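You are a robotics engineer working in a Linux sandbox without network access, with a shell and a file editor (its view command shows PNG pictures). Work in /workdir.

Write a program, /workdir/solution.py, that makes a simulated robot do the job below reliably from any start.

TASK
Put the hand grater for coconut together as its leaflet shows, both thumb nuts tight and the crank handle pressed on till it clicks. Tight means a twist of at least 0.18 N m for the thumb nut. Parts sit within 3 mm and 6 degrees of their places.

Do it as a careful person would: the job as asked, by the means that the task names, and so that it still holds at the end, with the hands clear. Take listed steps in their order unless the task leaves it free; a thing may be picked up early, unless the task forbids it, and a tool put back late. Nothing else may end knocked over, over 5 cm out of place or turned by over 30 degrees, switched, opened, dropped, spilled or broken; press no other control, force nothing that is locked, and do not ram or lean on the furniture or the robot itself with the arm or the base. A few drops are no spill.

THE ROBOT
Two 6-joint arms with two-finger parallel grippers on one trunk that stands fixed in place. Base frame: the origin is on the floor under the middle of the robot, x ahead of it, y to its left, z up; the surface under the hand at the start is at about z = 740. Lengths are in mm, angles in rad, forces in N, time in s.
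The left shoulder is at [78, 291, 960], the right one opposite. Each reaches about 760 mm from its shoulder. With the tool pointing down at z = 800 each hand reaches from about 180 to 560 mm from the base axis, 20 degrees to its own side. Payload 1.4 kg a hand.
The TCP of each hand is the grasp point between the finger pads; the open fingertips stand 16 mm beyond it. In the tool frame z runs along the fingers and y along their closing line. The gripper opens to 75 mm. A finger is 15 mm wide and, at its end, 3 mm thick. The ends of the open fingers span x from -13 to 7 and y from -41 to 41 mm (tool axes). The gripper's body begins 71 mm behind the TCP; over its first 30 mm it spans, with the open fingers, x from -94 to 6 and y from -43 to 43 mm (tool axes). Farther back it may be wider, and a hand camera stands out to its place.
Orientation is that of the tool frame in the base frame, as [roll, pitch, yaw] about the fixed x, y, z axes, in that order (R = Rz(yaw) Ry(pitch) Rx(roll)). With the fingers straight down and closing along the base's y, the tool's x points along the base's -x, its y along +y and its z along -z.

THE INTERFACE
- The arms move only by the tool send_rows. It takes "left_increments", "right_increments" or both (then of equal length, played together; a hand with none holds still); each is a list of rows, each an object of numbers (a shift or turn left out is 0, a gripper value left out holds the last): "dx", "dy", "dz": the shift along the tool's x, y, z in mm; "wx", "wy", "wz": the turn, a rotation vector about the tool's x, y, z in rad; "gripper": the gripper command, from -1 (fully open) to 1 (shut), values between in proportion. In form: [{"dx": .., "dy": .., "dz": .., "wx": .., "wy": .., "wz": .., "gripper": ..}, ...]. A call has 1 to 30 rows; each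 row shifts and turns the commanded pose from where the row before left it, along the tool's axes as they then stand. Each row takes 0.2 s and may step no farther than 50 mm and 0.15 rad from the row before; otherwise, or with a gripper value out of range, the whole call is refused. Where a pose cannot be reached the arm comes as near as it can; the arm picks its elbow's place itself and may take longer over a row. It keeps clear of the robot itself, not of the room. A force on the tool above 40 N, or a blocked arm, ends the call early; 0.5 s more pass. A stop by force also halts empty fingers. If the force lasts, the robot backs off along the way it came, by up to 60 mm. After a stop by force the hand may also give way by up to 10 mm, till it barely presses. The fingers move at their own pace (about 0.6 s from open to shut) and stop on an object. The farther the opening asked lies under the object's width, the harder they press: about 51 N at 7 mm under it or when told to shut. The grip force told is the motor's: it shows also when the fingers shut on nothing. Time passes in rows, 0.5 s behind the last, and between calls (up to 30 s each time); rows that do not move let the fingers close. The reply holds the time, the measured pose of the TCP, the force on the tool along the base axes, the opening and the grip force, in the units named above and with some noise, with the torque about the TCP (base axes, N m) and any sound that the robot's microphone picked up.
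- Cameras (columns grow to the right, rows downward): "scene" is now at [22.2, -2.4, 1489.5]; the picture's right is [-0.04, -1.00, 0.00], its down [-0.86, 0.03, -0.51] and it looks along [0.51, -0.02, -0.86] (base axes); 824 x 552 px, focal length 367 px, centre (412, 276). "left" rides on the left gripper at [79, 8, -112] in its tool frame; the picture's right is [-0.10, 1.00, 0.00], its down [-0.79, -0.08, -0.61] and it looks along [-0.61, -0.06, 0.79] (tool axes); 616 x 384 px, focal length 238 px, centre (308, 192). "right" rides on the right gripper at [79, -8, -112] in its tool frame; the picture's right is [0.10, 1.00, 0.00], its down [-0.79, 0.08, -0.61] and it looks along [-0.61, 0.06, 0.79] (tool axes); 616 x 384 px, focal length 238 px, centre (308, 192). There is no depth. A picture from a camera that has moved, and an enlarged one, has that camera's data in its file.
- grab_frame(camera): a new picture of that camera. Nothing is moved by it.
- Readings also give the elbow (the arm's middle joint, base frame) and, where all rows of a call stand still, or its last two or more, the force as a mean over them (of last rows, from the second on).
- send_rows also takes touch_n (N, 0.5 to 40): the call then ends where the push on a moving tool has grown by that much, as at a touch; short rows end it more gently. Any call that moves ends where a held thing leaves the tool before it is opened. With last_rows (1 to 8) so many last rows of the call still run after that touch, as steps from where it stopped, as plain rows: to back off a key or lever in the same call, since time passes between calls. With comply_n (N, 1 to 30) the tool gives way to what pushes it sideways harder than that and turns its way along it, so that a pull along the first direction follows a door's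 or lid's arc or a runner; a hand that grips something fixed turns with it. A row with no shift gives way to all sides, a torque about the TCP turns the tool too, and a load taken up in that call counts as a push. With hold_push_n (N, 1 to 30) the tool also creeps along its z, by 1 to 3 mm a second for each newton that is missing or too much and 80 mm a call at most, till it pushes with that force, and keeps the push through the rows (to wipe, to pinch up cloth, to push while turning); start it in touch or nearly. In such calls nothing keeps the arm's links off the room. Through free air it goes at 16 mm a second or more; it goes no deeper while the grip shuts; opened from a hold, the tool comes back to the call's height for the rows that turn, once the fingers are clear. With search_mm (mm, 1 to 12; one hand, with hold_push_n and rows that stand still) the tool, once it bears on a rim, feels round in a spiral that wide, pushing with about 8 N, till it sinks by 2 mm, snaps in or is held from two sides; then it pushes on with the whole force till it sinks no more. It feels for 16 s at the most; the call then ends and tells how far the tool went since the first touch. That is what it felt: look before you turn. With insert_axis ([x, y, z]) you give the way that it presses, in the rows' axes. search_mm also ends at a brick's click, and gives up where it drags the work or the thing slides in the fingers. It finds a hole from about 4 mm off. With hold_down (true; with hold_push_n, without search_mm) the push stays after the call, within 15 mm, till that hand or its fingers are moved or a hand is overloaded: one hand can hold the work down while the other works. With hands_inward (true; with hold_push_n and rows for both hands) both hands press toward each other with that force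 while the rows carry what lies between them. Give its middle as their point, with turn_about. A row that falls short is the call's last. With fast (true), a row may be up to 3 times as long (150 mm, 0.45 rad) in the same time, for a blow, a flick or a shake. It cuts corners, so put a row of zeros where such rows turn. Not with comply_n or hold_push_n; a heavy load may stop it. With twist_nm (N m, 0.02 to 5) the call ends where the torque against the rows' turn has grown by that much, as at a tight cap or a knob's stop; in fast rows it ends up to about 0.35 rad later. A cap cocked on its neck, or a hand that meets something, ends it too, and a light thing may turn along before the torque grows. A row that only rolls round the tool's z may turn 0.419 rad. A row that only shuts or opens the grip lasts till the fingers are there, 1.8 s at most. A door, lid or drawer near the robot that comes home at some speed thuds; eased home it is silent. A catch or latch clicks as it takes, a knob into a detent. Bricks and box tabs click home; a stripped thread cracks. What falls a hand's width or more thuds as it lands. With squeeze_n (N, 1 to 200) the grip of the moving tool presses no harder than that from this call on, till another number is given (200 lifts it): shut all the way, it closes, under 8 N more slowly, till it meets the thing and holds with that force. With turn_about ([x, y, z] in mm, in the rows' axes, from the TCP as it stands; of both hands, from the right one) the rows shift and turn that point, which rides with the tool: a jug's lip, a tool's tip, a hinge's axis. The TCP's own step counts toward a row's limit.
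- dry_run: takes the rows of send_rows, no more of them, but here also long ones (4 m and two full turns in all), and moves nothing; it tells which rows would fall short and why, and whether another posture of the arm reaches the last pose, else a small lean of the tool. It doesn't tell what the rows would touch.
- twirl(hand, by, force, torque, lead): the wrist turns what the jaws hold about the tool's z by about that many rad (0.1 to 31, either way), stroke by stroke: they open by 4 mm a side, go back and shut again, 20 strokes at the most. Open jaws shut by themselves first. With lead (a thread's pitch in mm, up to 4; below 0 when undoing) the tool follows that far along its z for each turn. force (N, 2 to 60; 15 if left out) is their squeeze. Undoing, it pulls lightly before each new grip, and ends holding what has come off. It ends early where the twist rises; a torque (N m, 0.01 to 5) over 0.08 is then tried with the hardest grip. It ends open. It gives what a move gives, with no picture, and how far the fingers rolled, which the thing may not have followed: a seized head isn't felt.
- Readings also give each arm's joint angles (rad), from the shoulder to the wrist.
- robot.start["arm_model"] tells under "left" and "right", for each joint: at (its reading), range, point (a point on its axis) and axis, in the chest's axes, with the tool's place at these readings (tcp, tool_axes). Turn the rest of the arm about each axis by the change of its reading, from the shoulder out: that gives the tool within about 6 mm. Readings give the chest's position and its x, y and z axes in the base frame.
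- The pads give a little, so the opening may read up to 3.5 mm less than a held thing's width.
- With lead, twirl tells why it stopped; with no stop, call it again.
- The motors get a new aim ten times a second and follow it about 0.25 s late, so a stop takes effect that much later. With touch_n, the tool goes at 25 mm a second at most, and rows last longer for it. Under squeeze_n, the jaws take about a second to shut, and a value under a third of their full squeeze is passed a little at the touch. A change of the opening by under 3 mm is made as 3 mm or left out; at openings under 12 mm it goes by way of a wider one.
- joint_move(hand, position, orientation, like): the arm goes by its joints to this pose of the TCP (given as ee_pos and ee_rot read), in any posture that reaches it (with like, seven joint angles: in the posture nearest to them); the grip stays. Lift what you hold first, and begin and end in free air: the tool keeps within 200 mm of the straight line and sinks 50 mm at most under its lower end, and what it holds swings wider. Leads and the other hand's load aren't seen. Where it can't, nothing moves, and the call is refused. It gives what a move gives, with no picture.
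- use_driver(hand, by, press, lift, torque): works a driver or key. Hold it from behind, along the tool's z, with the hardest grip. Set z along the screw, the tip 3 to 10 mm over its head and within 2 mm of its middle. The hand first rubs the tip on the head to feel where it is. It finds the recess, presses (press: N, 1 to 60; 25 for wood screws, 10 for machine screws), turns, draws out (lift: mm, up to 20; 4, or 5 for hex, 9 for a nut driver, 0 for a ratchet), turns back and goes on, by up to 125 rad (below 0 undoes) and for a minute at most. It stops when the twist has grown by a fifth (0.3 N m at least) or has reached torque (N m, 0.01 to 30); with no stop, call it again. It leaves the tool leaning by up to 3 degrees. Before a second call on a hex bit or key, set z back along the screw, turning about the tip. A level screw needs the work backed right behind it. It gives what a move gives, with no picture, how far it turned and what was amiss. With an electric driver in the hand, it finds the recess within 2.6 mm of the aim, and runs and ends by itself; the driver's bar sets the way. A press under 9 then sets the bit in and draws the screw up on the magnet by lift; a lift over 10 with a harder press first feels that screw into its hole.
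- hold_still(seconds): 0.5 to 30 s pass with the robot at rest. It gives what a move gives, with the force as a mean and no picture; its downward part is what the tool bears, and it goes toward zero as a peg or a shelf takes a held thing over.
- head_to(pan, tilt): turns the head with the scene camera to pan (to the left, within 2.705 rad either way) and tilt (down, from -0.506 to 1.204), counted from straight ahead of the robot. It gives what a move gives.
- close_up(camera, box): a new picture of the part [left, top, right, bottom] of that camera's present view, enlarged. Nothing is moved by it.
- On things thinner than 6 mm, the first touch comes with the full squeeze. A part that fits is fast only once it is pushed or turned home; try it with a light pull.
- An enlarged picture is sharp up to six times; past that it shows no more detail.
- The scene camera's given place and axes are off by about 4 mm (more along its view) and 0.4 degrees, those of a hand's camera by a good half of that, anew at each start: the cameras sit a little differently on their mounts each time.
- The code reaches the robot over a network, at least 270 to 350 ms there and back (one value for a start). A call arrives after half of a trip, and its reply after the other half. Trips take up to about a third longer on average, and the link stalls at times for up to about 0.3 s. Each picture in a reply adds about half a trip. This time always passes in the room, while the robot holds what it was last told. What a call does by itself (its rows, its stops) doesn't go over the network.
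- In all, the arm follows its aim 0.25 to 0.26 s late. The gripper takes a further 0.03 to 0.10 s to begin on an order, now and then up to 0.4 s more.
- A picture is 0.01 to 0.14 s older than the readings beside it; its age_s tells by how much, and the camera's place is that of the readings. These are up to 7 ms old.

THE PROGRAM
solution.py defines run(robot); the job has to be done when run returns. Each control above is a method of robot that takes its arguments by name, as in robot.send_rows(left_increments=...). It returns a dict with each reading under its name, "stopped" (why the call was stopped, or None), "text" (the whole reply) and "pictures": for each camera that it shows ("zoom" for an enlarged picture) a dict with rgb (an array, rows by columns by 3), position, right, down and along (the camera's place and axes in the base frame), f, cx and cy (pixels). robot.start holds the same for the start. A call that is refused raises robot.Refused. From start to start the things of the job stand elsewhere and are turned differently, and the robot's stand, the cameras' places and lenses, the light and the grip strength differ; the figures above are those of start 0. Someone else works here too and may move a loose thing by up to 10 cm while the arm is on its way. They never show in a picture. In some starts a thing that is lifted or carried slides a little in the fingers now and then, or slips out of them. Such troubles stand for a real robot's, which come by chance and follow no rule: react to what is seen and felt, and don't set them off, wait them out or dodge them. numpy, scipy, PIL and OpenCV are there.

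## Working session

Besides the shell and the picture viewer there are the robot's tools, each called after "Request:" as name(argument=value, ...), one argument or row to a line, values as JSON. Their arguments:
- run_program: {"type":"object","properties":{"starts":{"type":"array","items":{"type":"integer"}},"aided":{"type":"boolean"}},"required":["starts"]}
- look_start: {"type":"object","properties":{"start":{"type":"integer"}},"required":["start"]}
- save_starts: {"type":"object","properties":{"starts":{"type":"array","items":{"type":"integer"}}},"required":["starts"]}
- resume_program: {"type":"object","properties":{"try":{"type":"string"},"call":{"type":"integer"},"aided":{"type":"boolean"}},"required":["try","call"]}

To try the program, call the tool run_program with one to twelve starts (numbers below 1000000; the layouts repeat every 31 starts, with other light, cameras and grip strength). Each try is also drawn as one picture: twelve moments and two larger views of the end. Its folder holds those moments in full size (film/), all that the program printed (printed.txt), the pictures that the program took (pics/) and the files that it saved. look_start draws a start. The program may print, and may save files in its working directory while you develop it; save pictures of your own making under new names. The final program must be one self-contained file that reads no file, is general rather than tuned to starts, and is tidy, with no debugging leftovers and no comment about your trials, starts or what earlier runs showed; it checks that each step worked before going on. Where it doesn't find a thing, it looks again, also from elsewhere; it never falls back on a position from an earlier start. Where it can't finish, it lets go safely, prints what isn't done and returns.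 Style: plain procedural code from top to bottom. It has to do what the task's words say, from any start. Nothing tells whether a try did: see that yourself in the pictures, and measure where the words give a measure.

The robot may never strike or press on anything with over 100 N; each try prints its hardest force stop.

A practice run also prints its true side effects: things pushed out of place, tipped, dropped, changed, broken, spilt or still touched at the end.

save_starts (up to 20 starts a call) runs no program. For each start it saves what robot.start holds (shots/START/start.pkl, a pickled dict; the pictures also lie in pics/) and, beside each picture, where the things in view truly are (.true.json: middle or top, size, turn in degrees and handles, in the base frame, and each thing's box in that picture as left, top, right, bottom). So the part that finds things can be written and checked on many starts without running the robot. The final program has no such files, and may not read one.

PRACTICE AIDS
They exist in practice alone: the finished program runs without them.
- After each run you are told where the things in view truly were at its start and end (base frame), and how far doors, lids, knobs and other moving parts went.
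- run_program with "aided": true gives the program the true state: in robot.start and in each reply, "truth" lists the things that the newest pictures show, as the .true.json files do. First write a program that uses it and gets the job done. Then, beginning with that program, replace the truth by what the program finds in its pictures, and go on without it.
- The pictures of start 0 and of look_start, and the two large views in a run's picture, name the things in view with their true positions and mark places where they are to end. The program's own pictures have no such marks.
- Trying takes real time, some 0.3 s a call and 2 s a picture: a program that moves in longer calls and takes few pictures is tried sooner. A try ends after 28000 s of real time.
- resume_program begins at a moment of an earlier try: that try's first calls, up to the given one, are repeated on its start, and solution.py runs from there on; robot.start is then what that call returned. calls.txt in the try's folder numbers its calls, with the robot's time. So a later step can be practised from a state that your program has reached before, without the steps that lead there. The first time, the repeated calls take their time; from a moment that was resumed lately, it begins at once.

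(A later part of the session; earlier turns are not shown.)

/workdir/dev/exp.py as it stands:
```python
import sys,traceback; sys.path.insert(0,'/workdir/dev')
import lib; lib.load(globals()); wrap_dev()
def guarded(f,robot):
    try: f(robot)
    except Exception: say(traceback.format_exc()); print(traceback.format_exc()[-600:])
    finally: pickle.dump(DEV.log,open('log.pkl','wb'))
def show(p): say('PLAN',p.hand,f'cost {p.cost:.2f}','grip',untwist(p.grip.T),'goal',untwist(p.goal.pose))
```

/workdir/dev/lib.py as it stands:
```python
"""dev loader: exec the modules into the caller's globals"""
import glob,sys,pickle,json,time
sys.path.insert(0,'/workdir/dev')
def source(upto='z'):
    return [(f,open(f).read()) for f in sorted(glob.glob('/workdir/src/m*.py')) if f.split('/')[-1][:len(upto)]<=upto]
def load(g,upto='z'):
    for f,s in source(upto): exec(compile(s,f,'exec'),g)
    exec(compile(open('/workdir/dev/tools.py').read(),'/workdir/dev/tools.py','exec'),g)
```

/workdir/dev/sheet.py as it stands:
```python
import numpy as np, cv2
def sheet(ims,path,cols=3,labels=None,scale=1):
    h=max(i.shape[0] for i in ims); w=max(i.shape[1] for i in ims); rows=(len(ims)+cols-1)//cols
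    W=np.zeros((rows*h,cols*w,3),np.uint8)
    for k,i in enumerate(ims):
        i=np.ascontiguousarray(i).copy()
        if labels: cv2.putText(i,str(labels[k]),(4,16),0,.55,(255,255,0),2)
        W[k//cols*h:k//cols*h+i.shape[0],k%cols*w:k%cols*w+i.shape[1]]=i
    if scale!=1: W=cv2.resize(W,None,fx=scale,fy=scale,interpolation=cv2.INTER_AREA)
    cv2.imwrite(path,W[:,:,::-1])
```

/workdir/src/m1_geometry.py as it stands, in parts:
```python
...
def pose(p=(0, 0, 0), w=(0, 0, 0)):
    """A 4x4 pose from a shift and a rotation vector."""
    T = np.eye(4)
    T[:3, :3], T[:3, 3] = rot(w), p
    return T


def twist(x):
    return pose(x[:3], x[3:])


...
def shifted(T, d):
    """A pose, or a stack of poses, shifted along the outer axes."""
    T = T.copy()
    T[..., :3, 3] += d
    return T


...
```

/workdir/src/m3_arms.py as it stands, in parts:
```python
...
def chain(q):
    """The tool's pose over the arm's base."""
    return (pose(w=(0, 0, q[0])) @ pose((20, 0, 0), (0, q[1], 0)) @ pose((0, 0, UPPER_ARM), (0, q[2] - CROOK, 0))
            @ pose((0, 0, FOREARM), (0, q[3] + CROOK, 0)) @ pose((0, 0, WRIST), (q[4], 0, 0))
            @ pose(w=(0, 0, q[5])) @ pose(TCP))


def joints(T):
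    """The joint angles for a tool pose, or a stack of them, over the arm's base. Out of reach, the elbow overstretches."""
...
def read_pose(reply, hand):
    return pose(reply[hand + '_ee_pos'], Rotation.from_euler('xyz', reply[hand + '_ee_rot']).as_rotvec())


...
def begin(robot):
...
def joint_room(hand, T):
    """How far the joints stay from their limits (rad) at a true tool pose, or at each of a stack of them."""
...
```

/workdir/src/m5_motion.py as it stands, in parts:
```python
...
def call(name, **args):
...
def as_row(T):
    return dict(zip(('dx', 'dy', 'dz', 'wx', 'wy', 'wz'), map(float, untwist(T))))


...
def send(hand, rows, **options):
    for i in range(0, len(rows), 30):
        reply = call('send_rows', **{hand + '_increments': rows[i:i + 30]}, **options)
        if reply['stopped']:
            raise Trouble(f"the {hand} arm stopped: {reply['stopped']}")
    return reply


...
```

View /workdir/runs/008_start0/film.png

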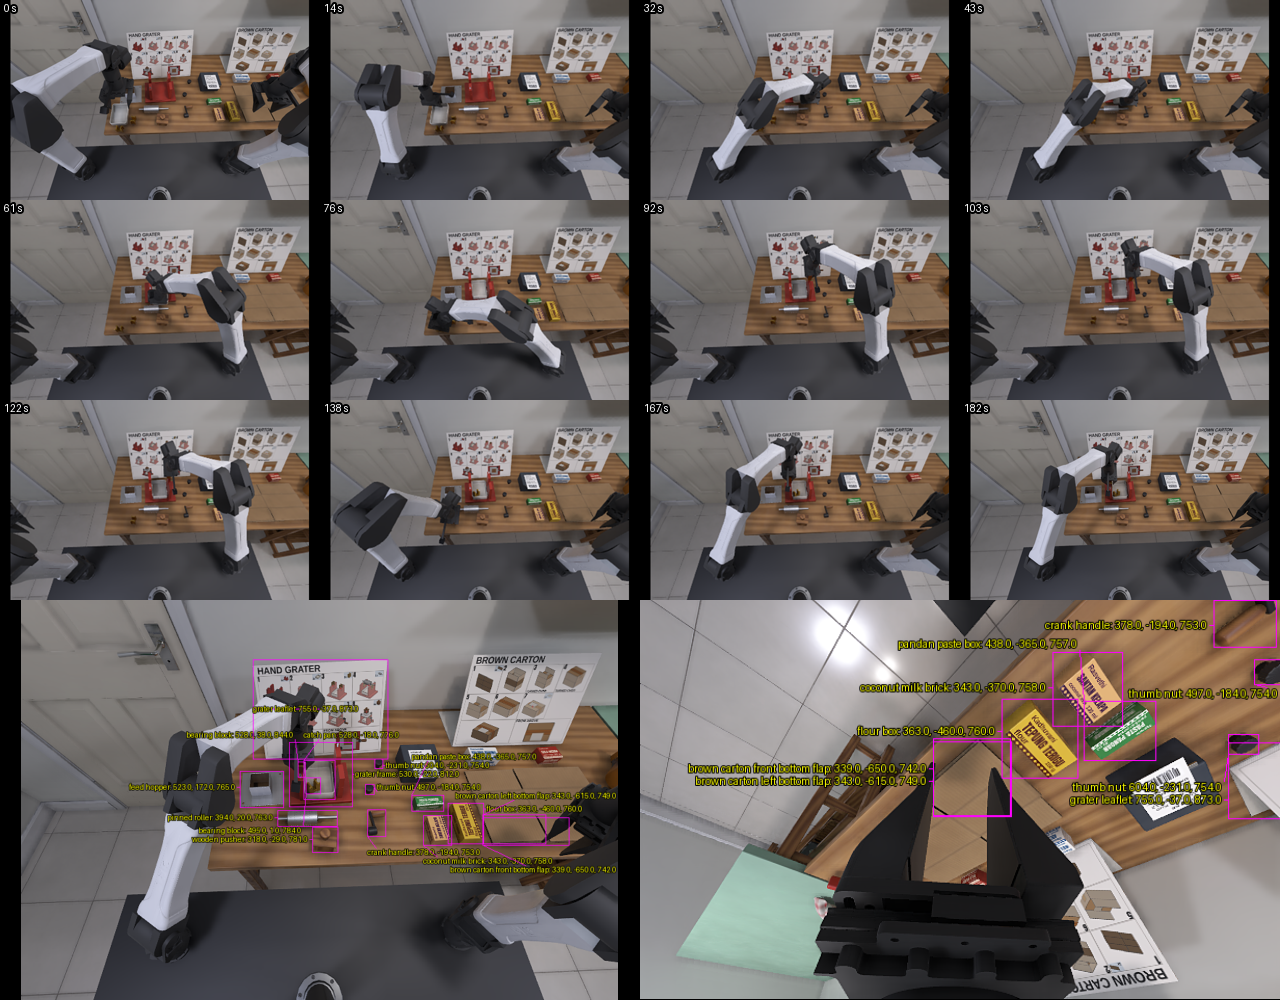

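```bash
cd /workdir; cat > tmp/f1.py <<'E'
import sys; sys.path.insert(0,'/workdir/dev')
import lib; lib.load(globals())
L=pickle.load(open(sys.argv[1]+'/log.pkl','rb')); h=sys.argv[2]; a,b=int(sys.argv[3]),int(sys.argv[4])
st=pickle.load(open('shots/0/start.pkl','rb')); cmd=read_pose(st,h); J=lambda T: joints(inv(ARM_BASE[h])@T)/DEG
qc0=J(cmd); qm0=qc0
for e in L:
    rows=e['args'].get(h+'_increments')
    if not rows: continue
    for r in rows: cmd=cmd@twist(np.array([r.get(k,0) for k in ('dx','dy','dz','wx','wy','wz')]))
    qc=J(cmd); qm=J(read_pose(e['reply'],h))
    if a<=e['n']<=b: print(e['n'],'dcmd',qc-qc0,'dmeas',qm-qm0,'lag',qc-qm)
    qc0,qm0=qc,qm
E
python tmp/f1.py runs/008_start0 right 39 92; python tmp/f1.py runs/008_start0 left 4 36;  python - <<'E'
import pickle
L=pickle.load(open('/workdir/runs/008_start0/log.pkl','rb'))
print(L[101]['reply']['text']); print(L[12]['reply'].keys())
E
```

```text
39 dcmd [ 91.18  42.35  -7.4  -46.86  -6.02 -53.3 ] dmeas [ 91.11  41.85  -7.63 -46.45  -6.   -53.  ] lag [-0.03  0.2   0.51 -0.29 -0.02 -0.18]
41 dcmd [-0.84  3.91  0.61 -4.21 -0.7  -0.87] dmeas [-0.83  3.62  0.96 -3.98 -0.46 -0.81] lag [-0.04  0.5   0.15 -0.52 -0.25 -0.24]
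42 dcmd [ 0.2   0.25 -0.41 -0.18 -0.31  0.13] dmeas [ 0.06  0.37 -0.14 -0.16 -0.55 -0.03] lag [ 0.09  0.37 -0.12 -0.54 -0.01 -0.08]
43 dcmd [  0.98  -1.69  11.62 -26.33  11.52  -4.  ] dmeas [  0.87  -1.12  11.   -25.87  11.05  -3.93] lag [ 0.2  -0.19  0.5  -1.    0.47 -0.15]
45 dcmd [ 0.03 -1.08  1.51 -1.13  0.63 -0.04] dmeas [ 0.08 -0.6   1.52 -1.39  0.91 -0.03] lag [ 0.15 -0.67  0.49 -0.74  0.19 -0.16]
46 dcmd [ 0.23 -0.54 -0.13  0.44 -0.29  0.23] dmeas [ 0.3  -0.82  0.34 -0.24 -0.16 -0.01] lag [ 0.09 -0.39  0.02 -0.06  0.06  0.09]
47 dcmd [ 0.37 -6.25  3.78  2.5   0.21  0.31] dmeas [ 0.35 -6.16  3.49  2.24  0.17  0.27] lag [ 0.11 -0.48  0.3   0.2   0.1   0.13]
49 dcmd [ 23.22  15.22 -31.2   20.85 -15.66  39.7 ] dmeas [ 23.16  14.34 -30.28  20.55 -15.62  39.83] lag [ 0.17  0.4  -0.62  0.49  0.06  0.01]
51 dcmd [ 0.92  5.24 -4.32 -0.8   0.26  0.76] dmeas [ 0.91  5.2  -4.51 -0.44  0.27  0.73] lag [ 0.19  0.44 -0.43  0.14  0.04  0.04]
53 dcmd [ 0.47  4.43 -3.31 -1.1   0.11  0.32] dmeas [ 0.36  4.67 -4.02 -0.57  0.16  0.39] lag [ 0.29  0.2   0.28 -0.39 -0.01 -0.03]
54 dcmd [ 0.19  0.08 -0.14 -0.15 -0.06  0.08] dmeas [ 0.4  -0.04 -0.09 -0.21  0.07 -0.04] lag [ 0.09  0.31  0.22 -0.33 -0.14  0.09]
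55 dcmd [-0.2   0.12 -0.05  0.06 -0.13  0.12] dmeas [-0.11  0.19  0.1  -0.34 -0.38  0.02] lag [-0.01  0.24  0.07  0.07  0.11  0.19]
56 dcmd [-0.09 -0.07 -0.15  0.4   0.25  0.1 ] dmeas [-0.1  -0.07  0.    0.02  0.33  0.16] lag [-0.    0.23 -0.08  0.45  0.03  0.13]
57 dcmd [0. 0. 0. 0. 0. 0.] dmeas [-0.02 -0.04 -0.01  0.29 -0.18 -0.06] lag [ 0.02  0.27 -0.07  0.17  0.21  0.19]
59 dcmd [-0.06 -3.29 -2.24  5.54 -0.03 -0.06] dmeas [-0.04 -2.11 -1.58  5.84 -0.02 -0.07] lag [-0.   -0.91 -0.73 -0.13  0.19  0.21]
61 dcmd [-38.15 -15.67   0.03  14.86  20.56  37.6 ] dmeas [-37.99 -16.73   0.4   14.92  20.48  37.43] lag [-0.16  0.15 -1.11 -0.2   0.27  0.38]
63 dcmd [-0.26  1.23  0.49 -1.42  1.54 -0.18] dmeas [-0.4   1.19  0.16 -0.96  1.11  0.03] lag [-0.02  0.19 -0.78 -0.66  0.7   0.17]
65 dcmd [ 0.13  0.27  1.91 -2.38  0.48 -0.28] dmeas [ 0.06  0.76  0.8  -1.69  0.65 -0.02] lag [ 0.05 -0.3   0.33 -1.35  0.53 -0.09]
67 dcmd [ 0.14 -0.54  1.26 -0.82 -0.07 -0.19] dmeas [ 0.17 -0.28  1.52 -1.54  0.19 -0.11] lag [ 0.03 -0.56  0.07 -0.62  0.27 -0.17]
68 dcmd [ 0.   -0.34 -0.35  0.87 -0.29  0.  ] dmeas [-0.01 -0.14  0.1   0.35 -0.2   0.1 ] lag [ 0.04 -0.76 -0.38 -0.1   0.18 -0.27]
69 dcmd [ 0.01 -0.19 -0.46  0.52 -0.09 -0.1 ] dmeas [ 0.08 -0.   -0.46  0.87 -0.2  -0.4 ] lag [-0.03 -0.94 -0.38 -0.44  0.28  0.04]
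71 dcmd [ 0.1  -0.2   0.13 -0.57  0.1   0.2 ] dmeas [ 0.02 -0.22  0.06 -0.11  0.08  0.31] lag [ 0.05 -0.92 -0.32 -0.91  0.31 -0.08]
72 dcmd [-0.04 -0.07  0.07 -0.44 -0.06 -0.09] dmeas [-0.03 -0.02 -0.3  -0.33  0.09 -0.05] lag [ 0.04 -0.96  0.05 -1.02  0.16 -0.11]
73 dcmd [-0.02 -0.04  0.36 -0.1  -0.14 -0.03] dmeas [ 0.05 -0.24  0.57 -0.4  -0.01 -0.07] lag [-0.03 -0.76 -0.16 -0.72  0.03 -0.08]
75 dcmd [ 0.03  0.31 -0.26  0.38 -0.12  0.06] dmeas [ 0.    0.04 -0.03  0.3   0.02  0.07] lag [-0.01 -0.49 -0.4  -0.65 -0.11 -0.08]
76 dcmd [ 0.02  0.21 -0.31  0.12 -0.2   0.03] dmeas [ 0.04  0.01 -0.21  0.08 -0.36  0.01] lag [-0.03 -0.29 -0.5  -0.61  0.05 -0.06]
77 dcmd [-0.02  0.2  -0.1   0.04  0.16  0.03] dmeas [-0.2  -0.03 -0.01  0.02 -0.07 -0.13] lag [ 0.15 -0.05 -0.6  -0.58  0.28  0.09]
79 dcmd [ 0.04  0.3  -0.02 -0.08  0.26  0.04] dmeas [ 0.05  0.22 -0.13  0.08  0.12  0.13] lag [ 0.13  0.03 -0.5  -0.74  0.41  0.  ]
80 dcmd [ 0.09  0.1   0.03 -0.08  0.21  0.03] dmeas [ 0.1   0.18  0.02 -0.1   0.13 -0.09] lag [ 0.13 -0.06 -0.49 -0.72  0.48  0.13]
81 dcmd [-0.01 -0.09  0.02  0.02  0.07  0.12] dmeas [ 0.02  0.09 -0.28  0.03  0.2   0.28] lag [ 0.09 -0.23 -0.2  -0.73  0.36 -0.03]
82 dcmd [ 0.01  0.32  1.3  -1.62  0.    0.01] dmeas [ 0.07 -0.07  1.17 -2.19  0.08 -0.02] lag [ 0.04  0.16 -0.06 -0.16  0.29 -0.01]
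84 dcmd [ 0.01  0.38  1.44 -1.82  0.    0.01] dmeas [-0.06  0.15  0.65 -2.29  0.34 -0.02] lag [ 0.11  0.39  0.73  0.31 -0.05  0.03]
86 dcmd [ 0.02  0.38  1.44 -1.82  0.01  0.01] dmeas [ 0.05 -0.38  1.09 -1.62  0.26 -0.01] lag [ 0.07  1.15  1.08  0.1  -0.3   0.05]
88 dcmd [ 0.02  0.41  1.4  -1.81  0.01  0.02] dmeas [ 0.12 -0.    0.69 -1.98  0.59 -0.01] lag [-0.03  1.57  1.79  0.26 -0.88  0.08]
90 dcmd [ 0.03  0.43  1.39 -1.81  0.01  0.03] dmeas [ 0.13 -0.46  1.45 -2.5   0.15 -0.12] lag [-0.13  2.45  1.73  0.96 -1.02  0.23]
92 dcmd [ 0.03  0.43  1.39 -1.81  0.02  0.03] dmeas [-0.04 -0.2   0.85 -1.55  0.3  -0.07] lag [-0.05  3.08  2.26  0.69 -1.3   0.33]
4 dcmd [ 21.4   19.41  14.52 -36.95   0.4  -68.73] dmeas [ 21.26  19.41  13.67 -36.32   0.38 -67.94] lag [ 0.14 -0.    0.84 -0.64  0.02 -0.79]
6 dcmd [ 0.51  3.66  2.09 -5.11 -0.28 -0.56] dmeas [ 0.43  3.22  2.66 -5.54 -0.14 -0.99] lag [ 0.23  0.44  0.26 -0.2  -0.12 -0.36]
8 dcmd [ 0.11  3.52  0.67 -3.76 -0.27  0.38] dmeas [ 0.14  3.76  0.67 -3.66 -0.21 -0.01] lag [ 0.2   0.19  0.27 -0.31 -0.19  0.04]
9 dcmd [ 0.03 -0.48  0.4  -0.23 -0.1   0.39] dmeas [ 0.04 -0.06  0.31 -0.09 -0.37  0.34] lag [ 0.19 -0.23  0.35 -0.45  0.09  0.09]
10 dcmd [-0.01 -0.42  0.09 -0.14  0.28  0.05] dmeas [-0.07 -0.12  0.08 -0.17  0.38  0.03] lag [ 0.25 -0.52  0.36 -0.41 -0.01  0.1 ]
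11 dcmd [ 0.06 -0.3   0.    0.03 -0.11  0.02] dmeas [-0.01 -0.32  0.06 -0.13 -0.15 -0.  ] lag [ 0.32 -0.5   0.3  -0.25  0.03  0.12]
12 dcmd [0. 0. 0. 0. 0. 0.] dmeas [ 0.17 -0.05  0.16 -0.35  0.09 -0.01] lag [ 0.14 -0.45  0.14  0.1  -0.06  0.13]
14 dcmd [ 0.   -4.71 -2.16  6.87 -0.    0.01] dmeas [-0.16 -4.59 -1.38  6.09  0.01  0.01] lag [ 0.31 -0.57 -0.64  0.88 -0.07  0.12]
16 dcmd [-49.38  11.67 -48.75  28.87 -11.42 129.05] dmeas [-49.    11.   -49.12  29.76 -10.97 128.71] lag [-0.07  0.1  -0.26 -0.01 -0.52  0.46]
17 dcmd [-0.02  0.17  6.53 -6.7  -0.   -0.02] dmeas [-0.05  0.29  6.54 -6.32  0.02  0.14] lag [-0.04 -0.01 -0.27 -0.39 -0.55  0.3 ]
19 dcmd [ 0.65  0.21  2.69 -4.77 -0.5   1.51] dmeas [ 0.41  0.18  2.32 -4.59 -0.36  1.52] lag [ 0.2   0.02  0.1  -0.58 -0.68  0.28]
21 dcmd [ 2.5   5.77  3.14 -8.99  0.04  1.98] dmeas [ 2.65  5.34  3.31 -9.19 -0.06  2.2 ] lag [ 0.05  0.44 -0.07 -0.38 -0.58  0.06]
23 dcmd [ 1.59  6.95 -0.33 -6.45  0.42  1.62] dmeas [ 1.25  6.63  0.25 -5.9   0.09  1.26] lag [ 0.39  0.76 -0.65 -0.92 -0.24  0.42]
25 dcmd [ 0.29  0.26 -0.51 -0.57  0.33  0.49] dmeas [ 0.15  0.23 -0.55 -0.55  0.08  0.76] lag [ 0.53  0.79 -0.6  -0.94  0.01  0.14]
26 dcmd [-0.05  0.08 -0.04  0.    0.25 -0.53] dmeas [-0.    0.24 -0.43 -0.16  0.03 -0.38] lag [ 0.48  0.62 -0.21 -0.78  0.23 -0.01]
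27 dcmd [-0.05 -0.16  0.4   0.16  0.22 -0.15] dmeas [ 0.06  0.21 -0.42  0.43  0.19 -0.2 ] lag [ 0.37  0.25  0.61 -1.05  0.27  0.04]
29 dcmd [ 0.06 -0.32  0.8  -0.22  0.1   0.22] dmeas [ 0.   -0.13  0.21 -0.23 -0.    0.23] lag [ 0.43  0.06  1.21 -1.03  0.37  0.03]
30 dcmd [-0.1  -0.23  0.59  0.    0.11 -0.11] dmeas [-0.03 -0.54  1.08 -1.06  0.04 -0.06] lag [ 0.35  0.38  0.72  0.03  0.43 -0.03]
31 dcmd [-0.08  0.31 -0.47  1.05  0.06 -0.05] dmeas [ 0.03 -0.23  0.4   0.28  0.1   0.15] lag [ 0.24  0.91 -0.15  0.8   0.4  -0.23]
33 dcmd [ 0.22  1.12 -0.89  0.18  0.05  0.24] dmeas [ 0.05  0.2  -0.12  0.09  0.1   0.16] lag [ 0.42  1.83 -0.92  0.89  0.35 -0.15]
35 dcmd [0. 0. 0. 0. 0. 0.] dmeas [ 0.03  0.85 -0.55  0.35 -0.01 -0.18] lag [ 0.39  0.98 -0.37  0.54  0.35  0.03]
36 dcmd [-0.66 -3.7  -0.09  3.91 -0.09 -0.67] dmeas [-0.27 -2.62  0.09  3.82 -0.01 -0.41] lag [ 0.01 -0.1  -0.54  0.64  0.28 -0.22]
time: 137.7
left_ee_pos: [298.6, 134.0, 788.3]
left_ee_rot: [-3.098, 0.393, 3.041]
left_ft_force: [-0.6, 0.2, 1.1]
left_torque: [0.01, -0.03, -0.02]
left_gripper_width: 44.2
left_grasp_force: 0.1
left_joint angles: [0.627, 0.211, 0.0, 2.456, 0.112, 1.724, 0.487]
left_elbow: [120.9, 256.0, 1218.0]
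left hand out of reach, approached as far as the arm can: row 1 (row 1: the arm would meet the robot's body; short by 12.0 mm and 0.0 rad)
right_ee_pos: [190.0, -466.3, 1016.2]
right_ee_rot: [-3.107, 0.093, 2.299]
right_ft_force: [-0.6, 0.0, -0.4]
right_torque: [0.0, 0.01, 0.01]
right_gripper_width: 32.6
right_grasp_force: 0.1
right_joint angles: [-0.876, -0.141, 0.0, 1.801, 1.388, 1.602, -0.031]
right_elbow: [49.2, -287.0, 1221.0]
left joints allow a turn about the tool's z of: [2.793, -1.571]
chest position: [-0.0, -0.1, 959.9]
chest axes: [[1.0, 0.0, 0.0], [0.0, 1.0, 0.0], [0.0, 0.0, 1.0]]
head pan, tilt: [-0.035, 1.033]
dict_keys(['stopped', 'text', 'time', 'left_ee_pos', 'left_ee_rot', 'left_ft_force', 'left_mean force', 'left_torque', 'left_gripper_width', 'left_grasp_force', 'left_joint angles', 'left_elbow', 'right_ee_pos', 'right_ee_rot', 'right_ft_force', 'right_mean force', 'right_torque', 'right_gripper_width', 'right_grasp_force', 'right_joint angles', 'right_elbow', 'chest position', 'chest axes', 'head pan, tilt', 'truth'])
```

```bash
cd /workdir; cut -c1-130 runs/008_start0/dbg.txt | sed -e "s/'left_increments'/L/; s/'right_increments'/R/; s/send_rows //" | tail -n +151 | grep -v look; cat > dev/ovs.py <<'E'
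import sys,cv2,glob; sys.path.insert(0,'/workdir/dev')
from sheet import sheet
run=glob.glob(f'/workdir/runs/{int(sys.argv[1]):03d}_*')[0]; w=[int(a) for a in sys.argv[2:]]
sheet([cv2.imread(f'{run}/ov/{k:04d}.jpg')[...,::-1] for k in w],'/workdir/tmp/a.png',3 if len(w)>4 else 2,w)
E
python dev/ovs.py 8 7 15 34 37 40 48 78 93 96
```

```text
[119|158] {L: 1} pos [510.5  30.5 913.6] F [-2.1  0.4 -2.1] M [-0.01 -0.01  0.  ] w 22.7 g 51.4  left jo
[120|159] {L: 1} pos [510.5  29.7 913.9] F [ 3.3 -2.6 -0.6] M [-0.01  0.04 -0.01] w 22.7 g 51.3  left jo
[121|160] {L: 1} pos [508.5  30.2 907.8] F [-3.2  1.8 -3.5] M [-0.03 -0.02  0.02] w 22.7 g 50.7  left jo
[122|160] lined up [ 1.75  0.86 -3.26  0.13 -0.29  0.23]
[123|162] {L: 1} pos [510.8  29.1 915.8] F [ 4.4 -3.2 -0.4] M [-0.03  0.01  0.08] w 22.7 g 50.6  left jo
[124|163] {L: 1} pos [508.1  29.5 909.8] F [-4.2  2.4 -2.7] M [ 0.01 -0.01  0.04] w 22.7 g 51.4  left jo
[125|164] {L: 1} pos [508.9  29.2 909.6] F [-2.3  2.3 -2. ] M [-0.02  0.02  0.04] w 22.7 g 51.2  left jo
[126|164] lined up [ 0.54  0.33 -1.5  -0.01 -0.17  0.27]
[127|166] {L: 1} pos [508.8  27.5 912.8] F [-1.2  1.1 -1. ] M [-0.02  0.01  0.02] w 22.7 g 50.7  left jo
[128|167] {L: 1} pos [508.6  27.2 911.7] F [-2.1  1.1 -2. ] M [0.03 0.01 0.02] w 22.7 g 51.3  left joint
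[129|168] {L: 1} pos [507.9  27.6 910.3] F [ 1.1 -0.8 -1.7] M [0.05 0.02 0.  ] w 22.7 g 50.9  left joint
[129|168] CHECKPOINT 129 block 2 over
[130|169] {L: 2} pos [509.   27.5 905.1] F [ 2.2 -0.2 -1.6] M [-0.01  0.04  0.01] w 22.7 g 51.3  left jo
[131|169] block 2 [ 59.58  -0.64 124.25  -0.22   0.29   0.07]
[132|171] {L: 2} pos [509.7  27.9 894.2] F [ 1.8 -1.5 -1.1] M [ 0.01  0.03 -0.02] w 22.7 g 51.2  left jo
[133|171] block 2 [ 59.67  -1.19 113.55  -0.17   0.09   0.16]
[134|173] {L: 2} pos [509.7  27.4 886.2] F [ 2.2 -0.4 -1.3] M [ 0.01  0.05 -0.02] w 22.7 g 50.9  left jo
[135|173] block 2 [ 59.57  -1.14 105.49  -0.48   0.03   0.12]
[136|175] {L: 2} pos [509.2  26.6 876.5] F [ 0.9 -0.4 -1.8] M [ 0.04  0.06 -0.02] w 22.7 g 51.1  left jo
[137|175] block 2 [59.61 -1.32 96.28 -0.64 -0.08  0.15]
[138|177] {L: 2} pos [509.2  26.4 868.5] F [-0.8  0.8 -1. ] M [-0.01  0.05 -0.03] w 22.7 g 51.2  left jo
[139|177] block 2 [59.55 -1.26 88.29 -0.81 -0.14  0.11]
[140|179] {L: 2} pos [509.5  27.1 861.6] F [ 1.2 -0.2  0.9] M [0.01 0.   0.03] w 22.7 g 50.8  left joint
[141|179] block 2 [59.49 -1.57 81.3  -0.9  -0.19 -0.04]
[142|181] {L: 1} pos [509.2  26.3 861.6] F [0.7 0.7 0. ] M [-0.01  0.    0.02] w 32.6 g 0.0  left joints
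[143|182] {L: 2} pos [499.9  28.1 889.5] F [-3.   1.5 -0.2] M [-0.03  0.    0.  ] w 32.6 g 0.0  left joi
[144|182] block 2 [59.8  -1.7  80.01  0.83 -0.28  0.09]
[144|182] CHECKPOINT 144 block 2 in
```

View /workdir/tmp/a.png

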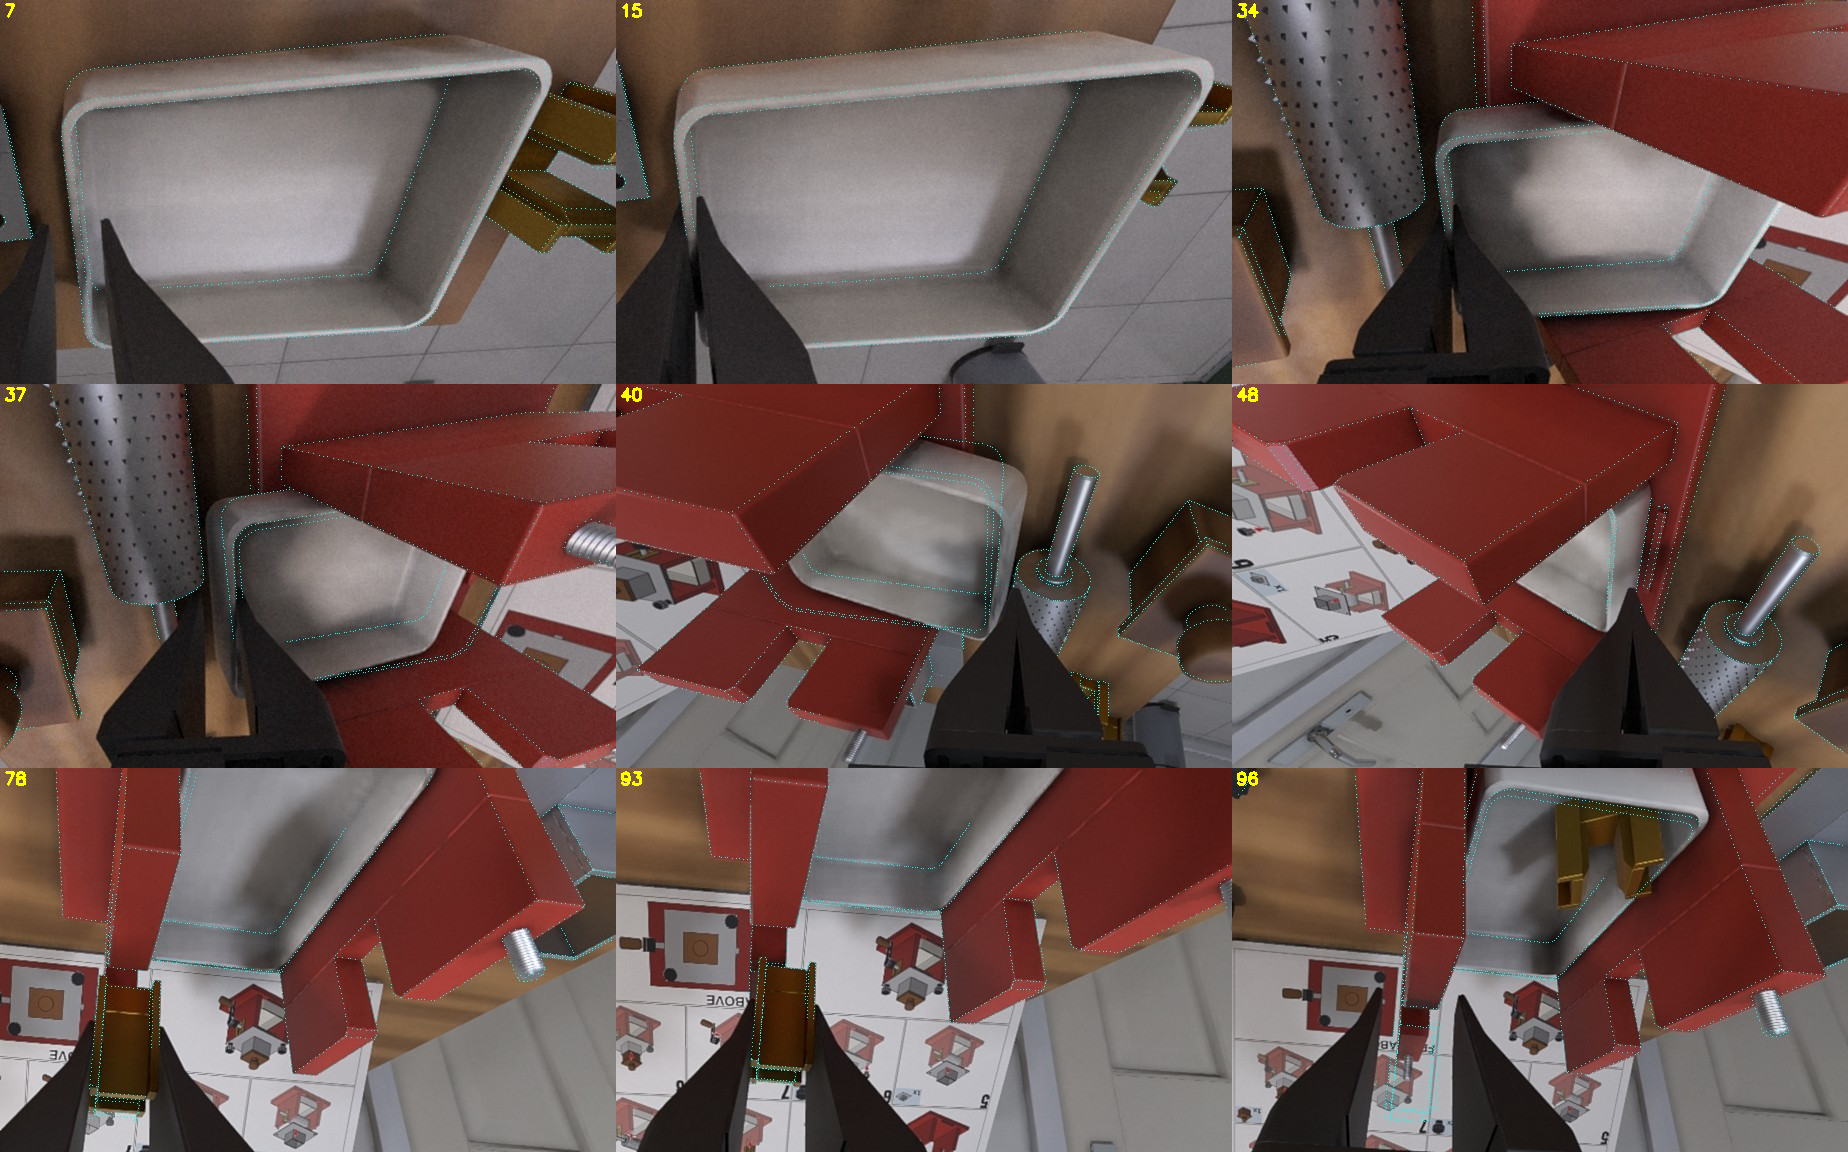

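```bash
cd /workdir
cat > solution.py <<'E'
exec(open('/workdir/dev/exp.py').read())
def main(robot):
    begin(robot); h='right'; B=ARM_BASE[h]; rng=np.random.default_rng(0); out=[]
    cmd=now.read[h].copy()
    def go(poses):
        nonlocal cmd
        rows=[]
        for T in poses: rows.append(as_row(inv(cmd)@T)); cmd=T
        for i in range(0,len(rows),30): call('send_rows',right_increments=rows[i:i+30])
    def rec(tag): out.append((tag,cmd.copy(),now.read[h].copy(),now.reply['time'],now.reply['right_ft_force']))
    A=pose((490,-110,925),(0,0,.1))@pose(w=(0,np.pi-20*DEG,0)); q0=joints(inv(B)@A); qs=joints(inv(B)@cmd)
    go([B@chain(q) for q in np.linspace(qs,q0,20)[1:]]); rec('arrive')
    for k in range(8): call('hold_still',seconds=.5); rec('hold')
    for k in range(8): go([cmd]); rec('zero')
    for k in range(4): go([cmd]*10); rec('zero10')
    def target(): return shifted(A,rng.uniform(-4,4,3))
    for k in range(12): go([target()]); rec('plain')
    pat=np.array([.6,1,-1,1,1,1])*DEG; pat2=np.array([.6,1,1,1,1,1])*DEG
    for tag,p,amps in (('d1',pat,[1.2,-.9,.6,-.3,0]),('d2',pat,[2,-1.7,1.4,-1.1,.8,-.6,.4,-.2,0]),('d3',pat,[1,1,-.75,-.75,.5,.5,-.25,-.25,0]),('d4',pat,[.5,-.5]*4+[0]),('d5',pat2,[1.2,-.9,.6,-.3,0])):
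        for k in range(12):
            q=joints(inv(B)@target()); go([B@chain(q+a*p) for a in amps]); rec(tag)
    for tag,n in (('down1',1),('down4',4),('down10',10)):
        for k in range(8):
            T=target(); go([shifted(T,UP*25)]*3+[shifted(T,UP*z) for z in np.linspace(25,0,n+1)[1:]]); rec(tag)
    pickle.dump(out,open('ident.pkl','wb'))
    # robot body map
    res=[]
    for h in HANDS:
      s=1 if h=='left' else -1
      for k in range(150):
        T=pose((rng.uniform(150,340),s*rng.uniform(-200,600),rng.uniform(755,830)))
        az=np.arctan2(T[1,3]-300*s,T[0,3]-60); T=T@pose(w=(0,0,az))@pose(w=(0,np.pi-rng.uniform(-25,35)*DEG,0))@pose(w=(rng.uniform(-.3,.3),0,0))@pose(w=(0,0,rng.uniform(-1.9,1.9)))
        if joint_room(h,T)<.03: continue
        U=shifted(T,UP*120)
        rows=[as_row(inv(now.read[h])@U),as_row(inv(U)@T)] if h=='left' else [as_row(inv(cmd)@U),as_row(inv(U)@T)]
        try: r=robot.dry_run(**{h+'_increments':rows})
        except robot.Refused as e: res.append((h,T,'refused '+str(e))); continue
        res.append((h,T,r['text']))
    pickle.dump(res,open('body.pkl','wb'))
def run(robot): guarded(main,robot)
E
```

```text
(no output)
```

Request:
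run_program(
  starts=[0],
  aided=true,
)

```text
start 0: the program ran to its end; ended at 319 s after 361 calls; force stops 0; side effects: none; picture: runs/009_start0/film.png
truly, at the start (base frame, mm): grater frame middle [530.0, -22.0, 812.0], turned 92.0 degrees; catch pan middle [368.0, 225.0, 758.0], turned -90.0 degrees; bearing block middle [275.0, 215.0, 762.0], turned -5.0 degrees; bearing block middle [325.0, 140.0, 762.0], turned 84.0 degrees; pinned roller middle [394.0, 20.0, 763.0], turned -180.0 degrees; feed hopper middle [523.0, 172.0, 765.0], turned -88.0 degrees; wooden pusher middle [318.0, -29.0, 781.0], turned 83.0 degrees; crank handle middle [378.0, -194.0, 753.0], turned 6.0 degrees; thumb nut middle [497.0, -184.0, 754.0], turned -178.0 degrees; thumb nut middle [604.0, -231.0, 754.0], turned -161.0 degrees; flour box middle [363.0, -460.0, 760.0], turned 0.0 degrees; coconut milk brick middle [343.0, -370.0, 758.0], turned 2.0 degrees; brown carton left bottom flap middle [343.0, -615.0, 749.0], turned to 0.0 degrees (shut 90.0, open 0.0); pandan paste box middle [438.0, -365.0, 757.0], turned -87.0 degrees; brown carton front bottom flap middle [339.0, -650.0, 742.0], turned to 0.0 degrees (shut 90.0, open 0.0); brown carton left wall middle [433.0, -615.0, 749.0], turned to 2.0 degrees (shut 90.0, open 0.0)
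truly, at the end (base frame, mm): grater frame middle [530.0, -22.0, 812.0], turned 92.0 degrees; catch pan middle [368.0, 225.0, 758.0], turned -90.0 degrees; bearing block middle [275.0, 215.0, 762.0], turned -5.0 degrees; bearing block middle [325.0, 140.0, 762.0], turned 84.0 degrees; pinned roller middle [394.0, 20.0, 763.0], turned -180.0 degrees; feed hopper middle [523.0, 172.0, 765.0], turned -88.0 degrees; wooden pusher middle [318.0, -29.0, 781.0], turned 83.0 degrees; crank handle middle [378.0, -194.0, 753.0], turned 6.0 degrees; thumb nut middle [497.0, -184.0, 754.0], turned -178.0 degrees; thumb nut middle [604.0, -231.0, 754.0], turned -161.0 degrees; shipping label middle [553.0, -360.0, 815.0], turned -90.0 degrees; grater leaflet middle [755.0, -37.0, 873.0], turned -87.0 degrees; label feeder middle [579.0, -360.0, 777.0], turned -90.0 degrees; pandan paste box middle [438.0, -365.0, 757.0], turned -87.0 degrees; coconut milk brick middle [343.0, -370.0, 758.0], turned 2.0 degrees
truly, parts that move: brown carton left bottom flap turns from 90 (shut) to 0 (open) degrees: 0 at the start, 0 to 0 on the way, 0 at the end; brown carton front bottom flap turns from 90 (shut) to 0 (open) degrees: 0 at the start, 0 to 0 on the way, 0 at the end; brown carton left wall turns from 90 (shut) to 0 (open) degrees: 2 at the start, 2 to 2 on the way, 2 at the end
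```

```bash
cd /workdir; cat > tmp/f2.py <<'E'
import sys; sys.path.insert(0,'/workdir/dev')
import lib; lib.load(globals())
out=pickle.load(open(sys.argv[1]+'/ident.pkl','rb')); h='right'; J=lambda T: joints(inv(ARM_BASE[h])@T)/DEG
tags=list(dict.fromkeys(o[0] for o in out))
for t in tags:
    O=[o for o in out if o[0]==t]; d=np.array([o[2][:3,3]-o[1][:3,3] for o in O]); q=np.array([J(o[2])-J(o[1]) for o in O])
    print(t,'mean',d.mean(0),'sd',d.std(0),'| q mean',q.mean(0),'sd',q.std(0))
    if t in('hold','zero','zero10'):
        for o,a,b in zip(O,d,q): print('    ',o[3],a,b,o[4])
res=pickle.load(open(sys.argv[1]+'/body.pkl','rb'))
import collections,re
print(collections.Counter(re.sub(r'[-\d.]+','#',' '.join(l for l in r[2].split('\n') if 'short' in l or 'refused' in l))[:150] for r in res))
print(res[0][2])
E
python tmp/f2.py runs/009_start0
```

```text
arrive mean [-1.1 -2.1  1.5] sd [0. 0. 0.] | q mean [-0.19 -0.24  0.02  0.43 -0.11 -0.35] sd [0. 0. 0. 0. 0. 0.]
hold mean [-1.46 -1.15  1.76] sd [0.07 0.05 0.05] | q mean [-0.06 -0.24 -0.04  0.48 -0.08 -0.28] sd [0.01 0.04 0.07 0.06 0.01 0.  ]
     5.8 [-1.6 -1.2  1.7] [-0.06 -0.27  0.01  0.47 -0.09 -0.28] [-0.6, -1.4, -0.3]
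     7.1 [-1.5 -1.2  1.7] [-0.06 -0.24 -0.03  0.49 -0.09 -0.28] [-0.9, -0.4, -0.8]
     8.4 [-1.5 -1.2  1.7] [-0.06 -0.24 -0.03  0.49 -0.09 -0.28] [-1.3, -0.3, -1.5]
     9.7 [-1.5 -1.2  1.8] [-0.06 -0.24 -0.05  0.51 -0.09 -0.28] [-1.7, -1.4, 0.1]
     11.0 [-1.4 -1.1  1.8] [-0.06 -0.21 -0.11  0.53 -0.09 -0.28] [0.0, -0.3, -0.2]
     12.3 [-1.4 -1.1  1.8] [-0.06 -0.21 -0.11  0.53 -0.09 -0.28] [-0.8, 0.1, 0.4]
     13.6 [-1.4 -1.1  1.8] [-0.06 -0.21 -0.11  0.53 -0.09 -0.28] [-1.2, -1.5, -0.5]
     14.9 [-1.4 -1.1  1.8] [-0.04 -0.33  0.11  0.33 -0.05 -0.28] [-1.2, -0.7, 1.0]
zero mean [-1.25 -1.02  1.89] sd [0.05 0.04 0.03] | q mean [-0.04 -0.28  0.02  0.38 -0.05 -0.28] sd [0.   0.02 0.03 0.02 0.   0.  ]
     15.9 [-1.3 -1.1  1.8] [-0.05 -0.31  0.07  0.34 -0.05 -0.28] [-0.1, -0.7, -0.8]
     16.9 [-1.3 -1.1  1.9] [-0.05 -0.31  0.05  0.37 -0.05 -0.28] [-0.6, -0.3, 0.4]
     17.9 [-1.3 -1.   1.9] [-0.04 -0.29  0.03  0.37 -0.05 -0.27] [-0.5, 0.6, 0.3]
     19.0 [-1.3 -1.   1.9] [-0.04 -0.29  0.03  0.37 -0.05 -0.27] [-1.4, -0.3, -0.3]
     20.0 [-1.2 -1.   1.9] [-0.04 -0.27 -0.01  0.39 -0.05 -0.28] [-0.4, -0.4, 0.9]
     21.0 [-1.2 -1.   1.9] [-0.04 -0.27 -0.01  0.39 -0.05 -0.28] [-0.8, -1.0, -0.1]
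     22.1 [-1.2 -1.   1.9] [-0.04 -0.27 -0.01  0.39 -0.05 -0.28] [-0.4, -0.7, 0.6]
     23.1 [-1.2 -1.   1.9] [-0.04 -0.27 -0.01  0.39 -0.05 -0.28] [-0.9, 0.1, -0.3]
zero10 mean [-0.95 -0.8   2.08] sd [0.15 0.1  0.13] | q mean [-0.03 -0.19 -0.19  0.48 -0.04 -0.27] sd [0.   0.05 0.11 0.06 0.   0.  ]
     25.9 [-1.1 -0.9  1.9] [-0.04 -0.23 -0.07  0.41 -0.05 -0.27] [-1.0, 0.2, -0.4]
     28.8 [-1.1 -0.9  2. ] [-0.04 -0.23 -0.09  0.43 -0.05 -0.27] [-0.2, 0.3, -0.9]
     31.6 [-0.8 -0.7  2.2] [-0.03 -0.14 -0.29  0.54 -0.04 -0.26] [-1.1, -0.7, -0.4]
     34.4 [-0.8 -0.7  2.2] [-0.03 -0.14 -0.29  0.54 -0.04 -0.26] [-0.3, 0.2, -0.2]
plain mean [-0.81 -0.51 -1.38] sd [0.66 1.19 2.43] | q mean [ 0.03 -0.03  0.33 -0.11  0.13  0.  ] sd [0.16 0.36 0.28 0.25 0.09 0.13]
d1 mean [-0.98 -0.49 -0.82] sd [0.42 0.61 0.56] | q mean [-0.   -0.1   0.33 -0.06  0.   -0.02] sd [0.08 0.06 0.13 0.09 0.12 0.08]
d2 mean [-1.27 -0.43  0.26] sd [0.57 0.26 0.8 ] | q mean [ 0.04 -0.24  0.33  0.03  0.1   0.12] sd [0.06 0.11 0.19 0.13 0.08 0.1 ]
d3 mean [-1.35 -0.36  0.41] sd [0.44 0.4  1.11] | q mean [ 0.01 -0.32  0.42 -0.05 -0.02  0.09] sd [0.07 0.16 0.29 0.23 0.14 0.11]
d4 mean [-2.09  0.34  0.86] sd [0.36 0.72 0.79] | q mean [ 0.12 -0.36  0.38  0.1  -0.01  0.23] sd [0.07 0.13 0.2  0.16 0.12 0.11]
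d5 mean [-1.59  1.74  0.31] sd [0.49 0.82 1.34] | q mean [ 0.28 -0.08  0.04  0.17  0.11  0.38] sd [0.08 0.14 0.34 0.27 0.06 0.1 ]
down1 mean [-1.49  0.81  1.48] sd [0.88 0.73 2.51] | q mean [ 0.16 -0.34  0.22  0.09  0.03  0.26] sd [0.1  0.34 0.42 0.27 0.06 0.13]
down4 mean [-1.19  1.21  1.47] sd [0.92 0.61 1.84] | q mean [ 0.18 -0.1  -0.19  0.36  0.05  0.35] sd [0.09 0.3  0.31 0.11 0.06 0.1 ]
down10 mean [-2.89  0.83  1.22] sd [1.54 0.64 1.47] | q mean [ 0.24 -0.33  0.22  0.4   0.12  0.42] sd [0.13 0.35 0.52 0.17 0.05 0.08]
Counter({'': 139, "right hand would fall short: row # (row #: the arm would meet the robot's body; short by # mm and # rad; no clear posture reaches the last pose from h": 27, "left hand would fall short: row # (row #: the arm would meet the robot's body; short by # mm and # rad; no clear posture reaches the last pose from he": 26, 'right hand would fall short: row #, # (row #: the arm would meet the other arm; short by # mm and # rad; no clear posture reaches the last pose from h': 22, 'left hand would fall short: row #, # (row #: the arm would meet the other arm; short by # mm and # rad; no clear posture reaches the last pose from he': 5, "right hand would fall short: row #, # (row #: the arm would meet the robot's body; short by # mm and # rad; no clear posture reaches the last pose fro": 5, 'right hand would fall short: row #, # (row #: the arm would meet the other arm; short by # mm and # rad; another posture of the arm reaches the last p': 4, 'left hand would fall short: row # (row #: joint # at its end (# is at the shoulder); short by # mm and # rad; another posture of the arm reaches the l': 3, 'left hand would fall short: row #, # (row #: joint # at its end (# is at the shoulder); short by # mm and # rad; another posture of the arm reaches th':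 2, 'left hand would fall short: row #, # (row #: joint # at its end (# is at the shoulder); short by # mm and # rad; no clear posture reaches the last pos': 2, 'right hand would fall short: row # (row #: the arm would meet the other arm; short by # mm and # rad; no clear posture reaches the last pose from here': 2, 'left hand would fall short: row #, # (row #: the arm would meet the other arm; short by # mm and # rad; another posture of the arm reaches the last po': 1, 'left hand would fall short: row # (row #: the arm would meet the other arm; short by # mm and # rad; no clear posture reaches the last pose from here;': 1, "left hand would fall short: row #, # (row #: the arm would meet the robot's body; short by # mm and # rad; no clear posture reaches the last pose from": 1, 'left hand would fall short: row # (row #: the arm would meet the other arm; short by # mm and # rad; another posture of the arm reaches the last pose)': 1, 'right hand would fall short: row #, # (row #: joint # at its end (# is at the shoulder); short by # mm and # rad; another posture of the arm reaches t': 1, 'right hand would fall short: row # (row #: joint # at its end (# is at the shoulder); short by # mm and # rad; another posture of the arm reaches the ': 1, 'right hand would fall short: row #, # (row #: joint # at its end (# is at the shoulder); short by # mm and # rad; no clear posture reaches the last po': 1})
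every row is in reach
```

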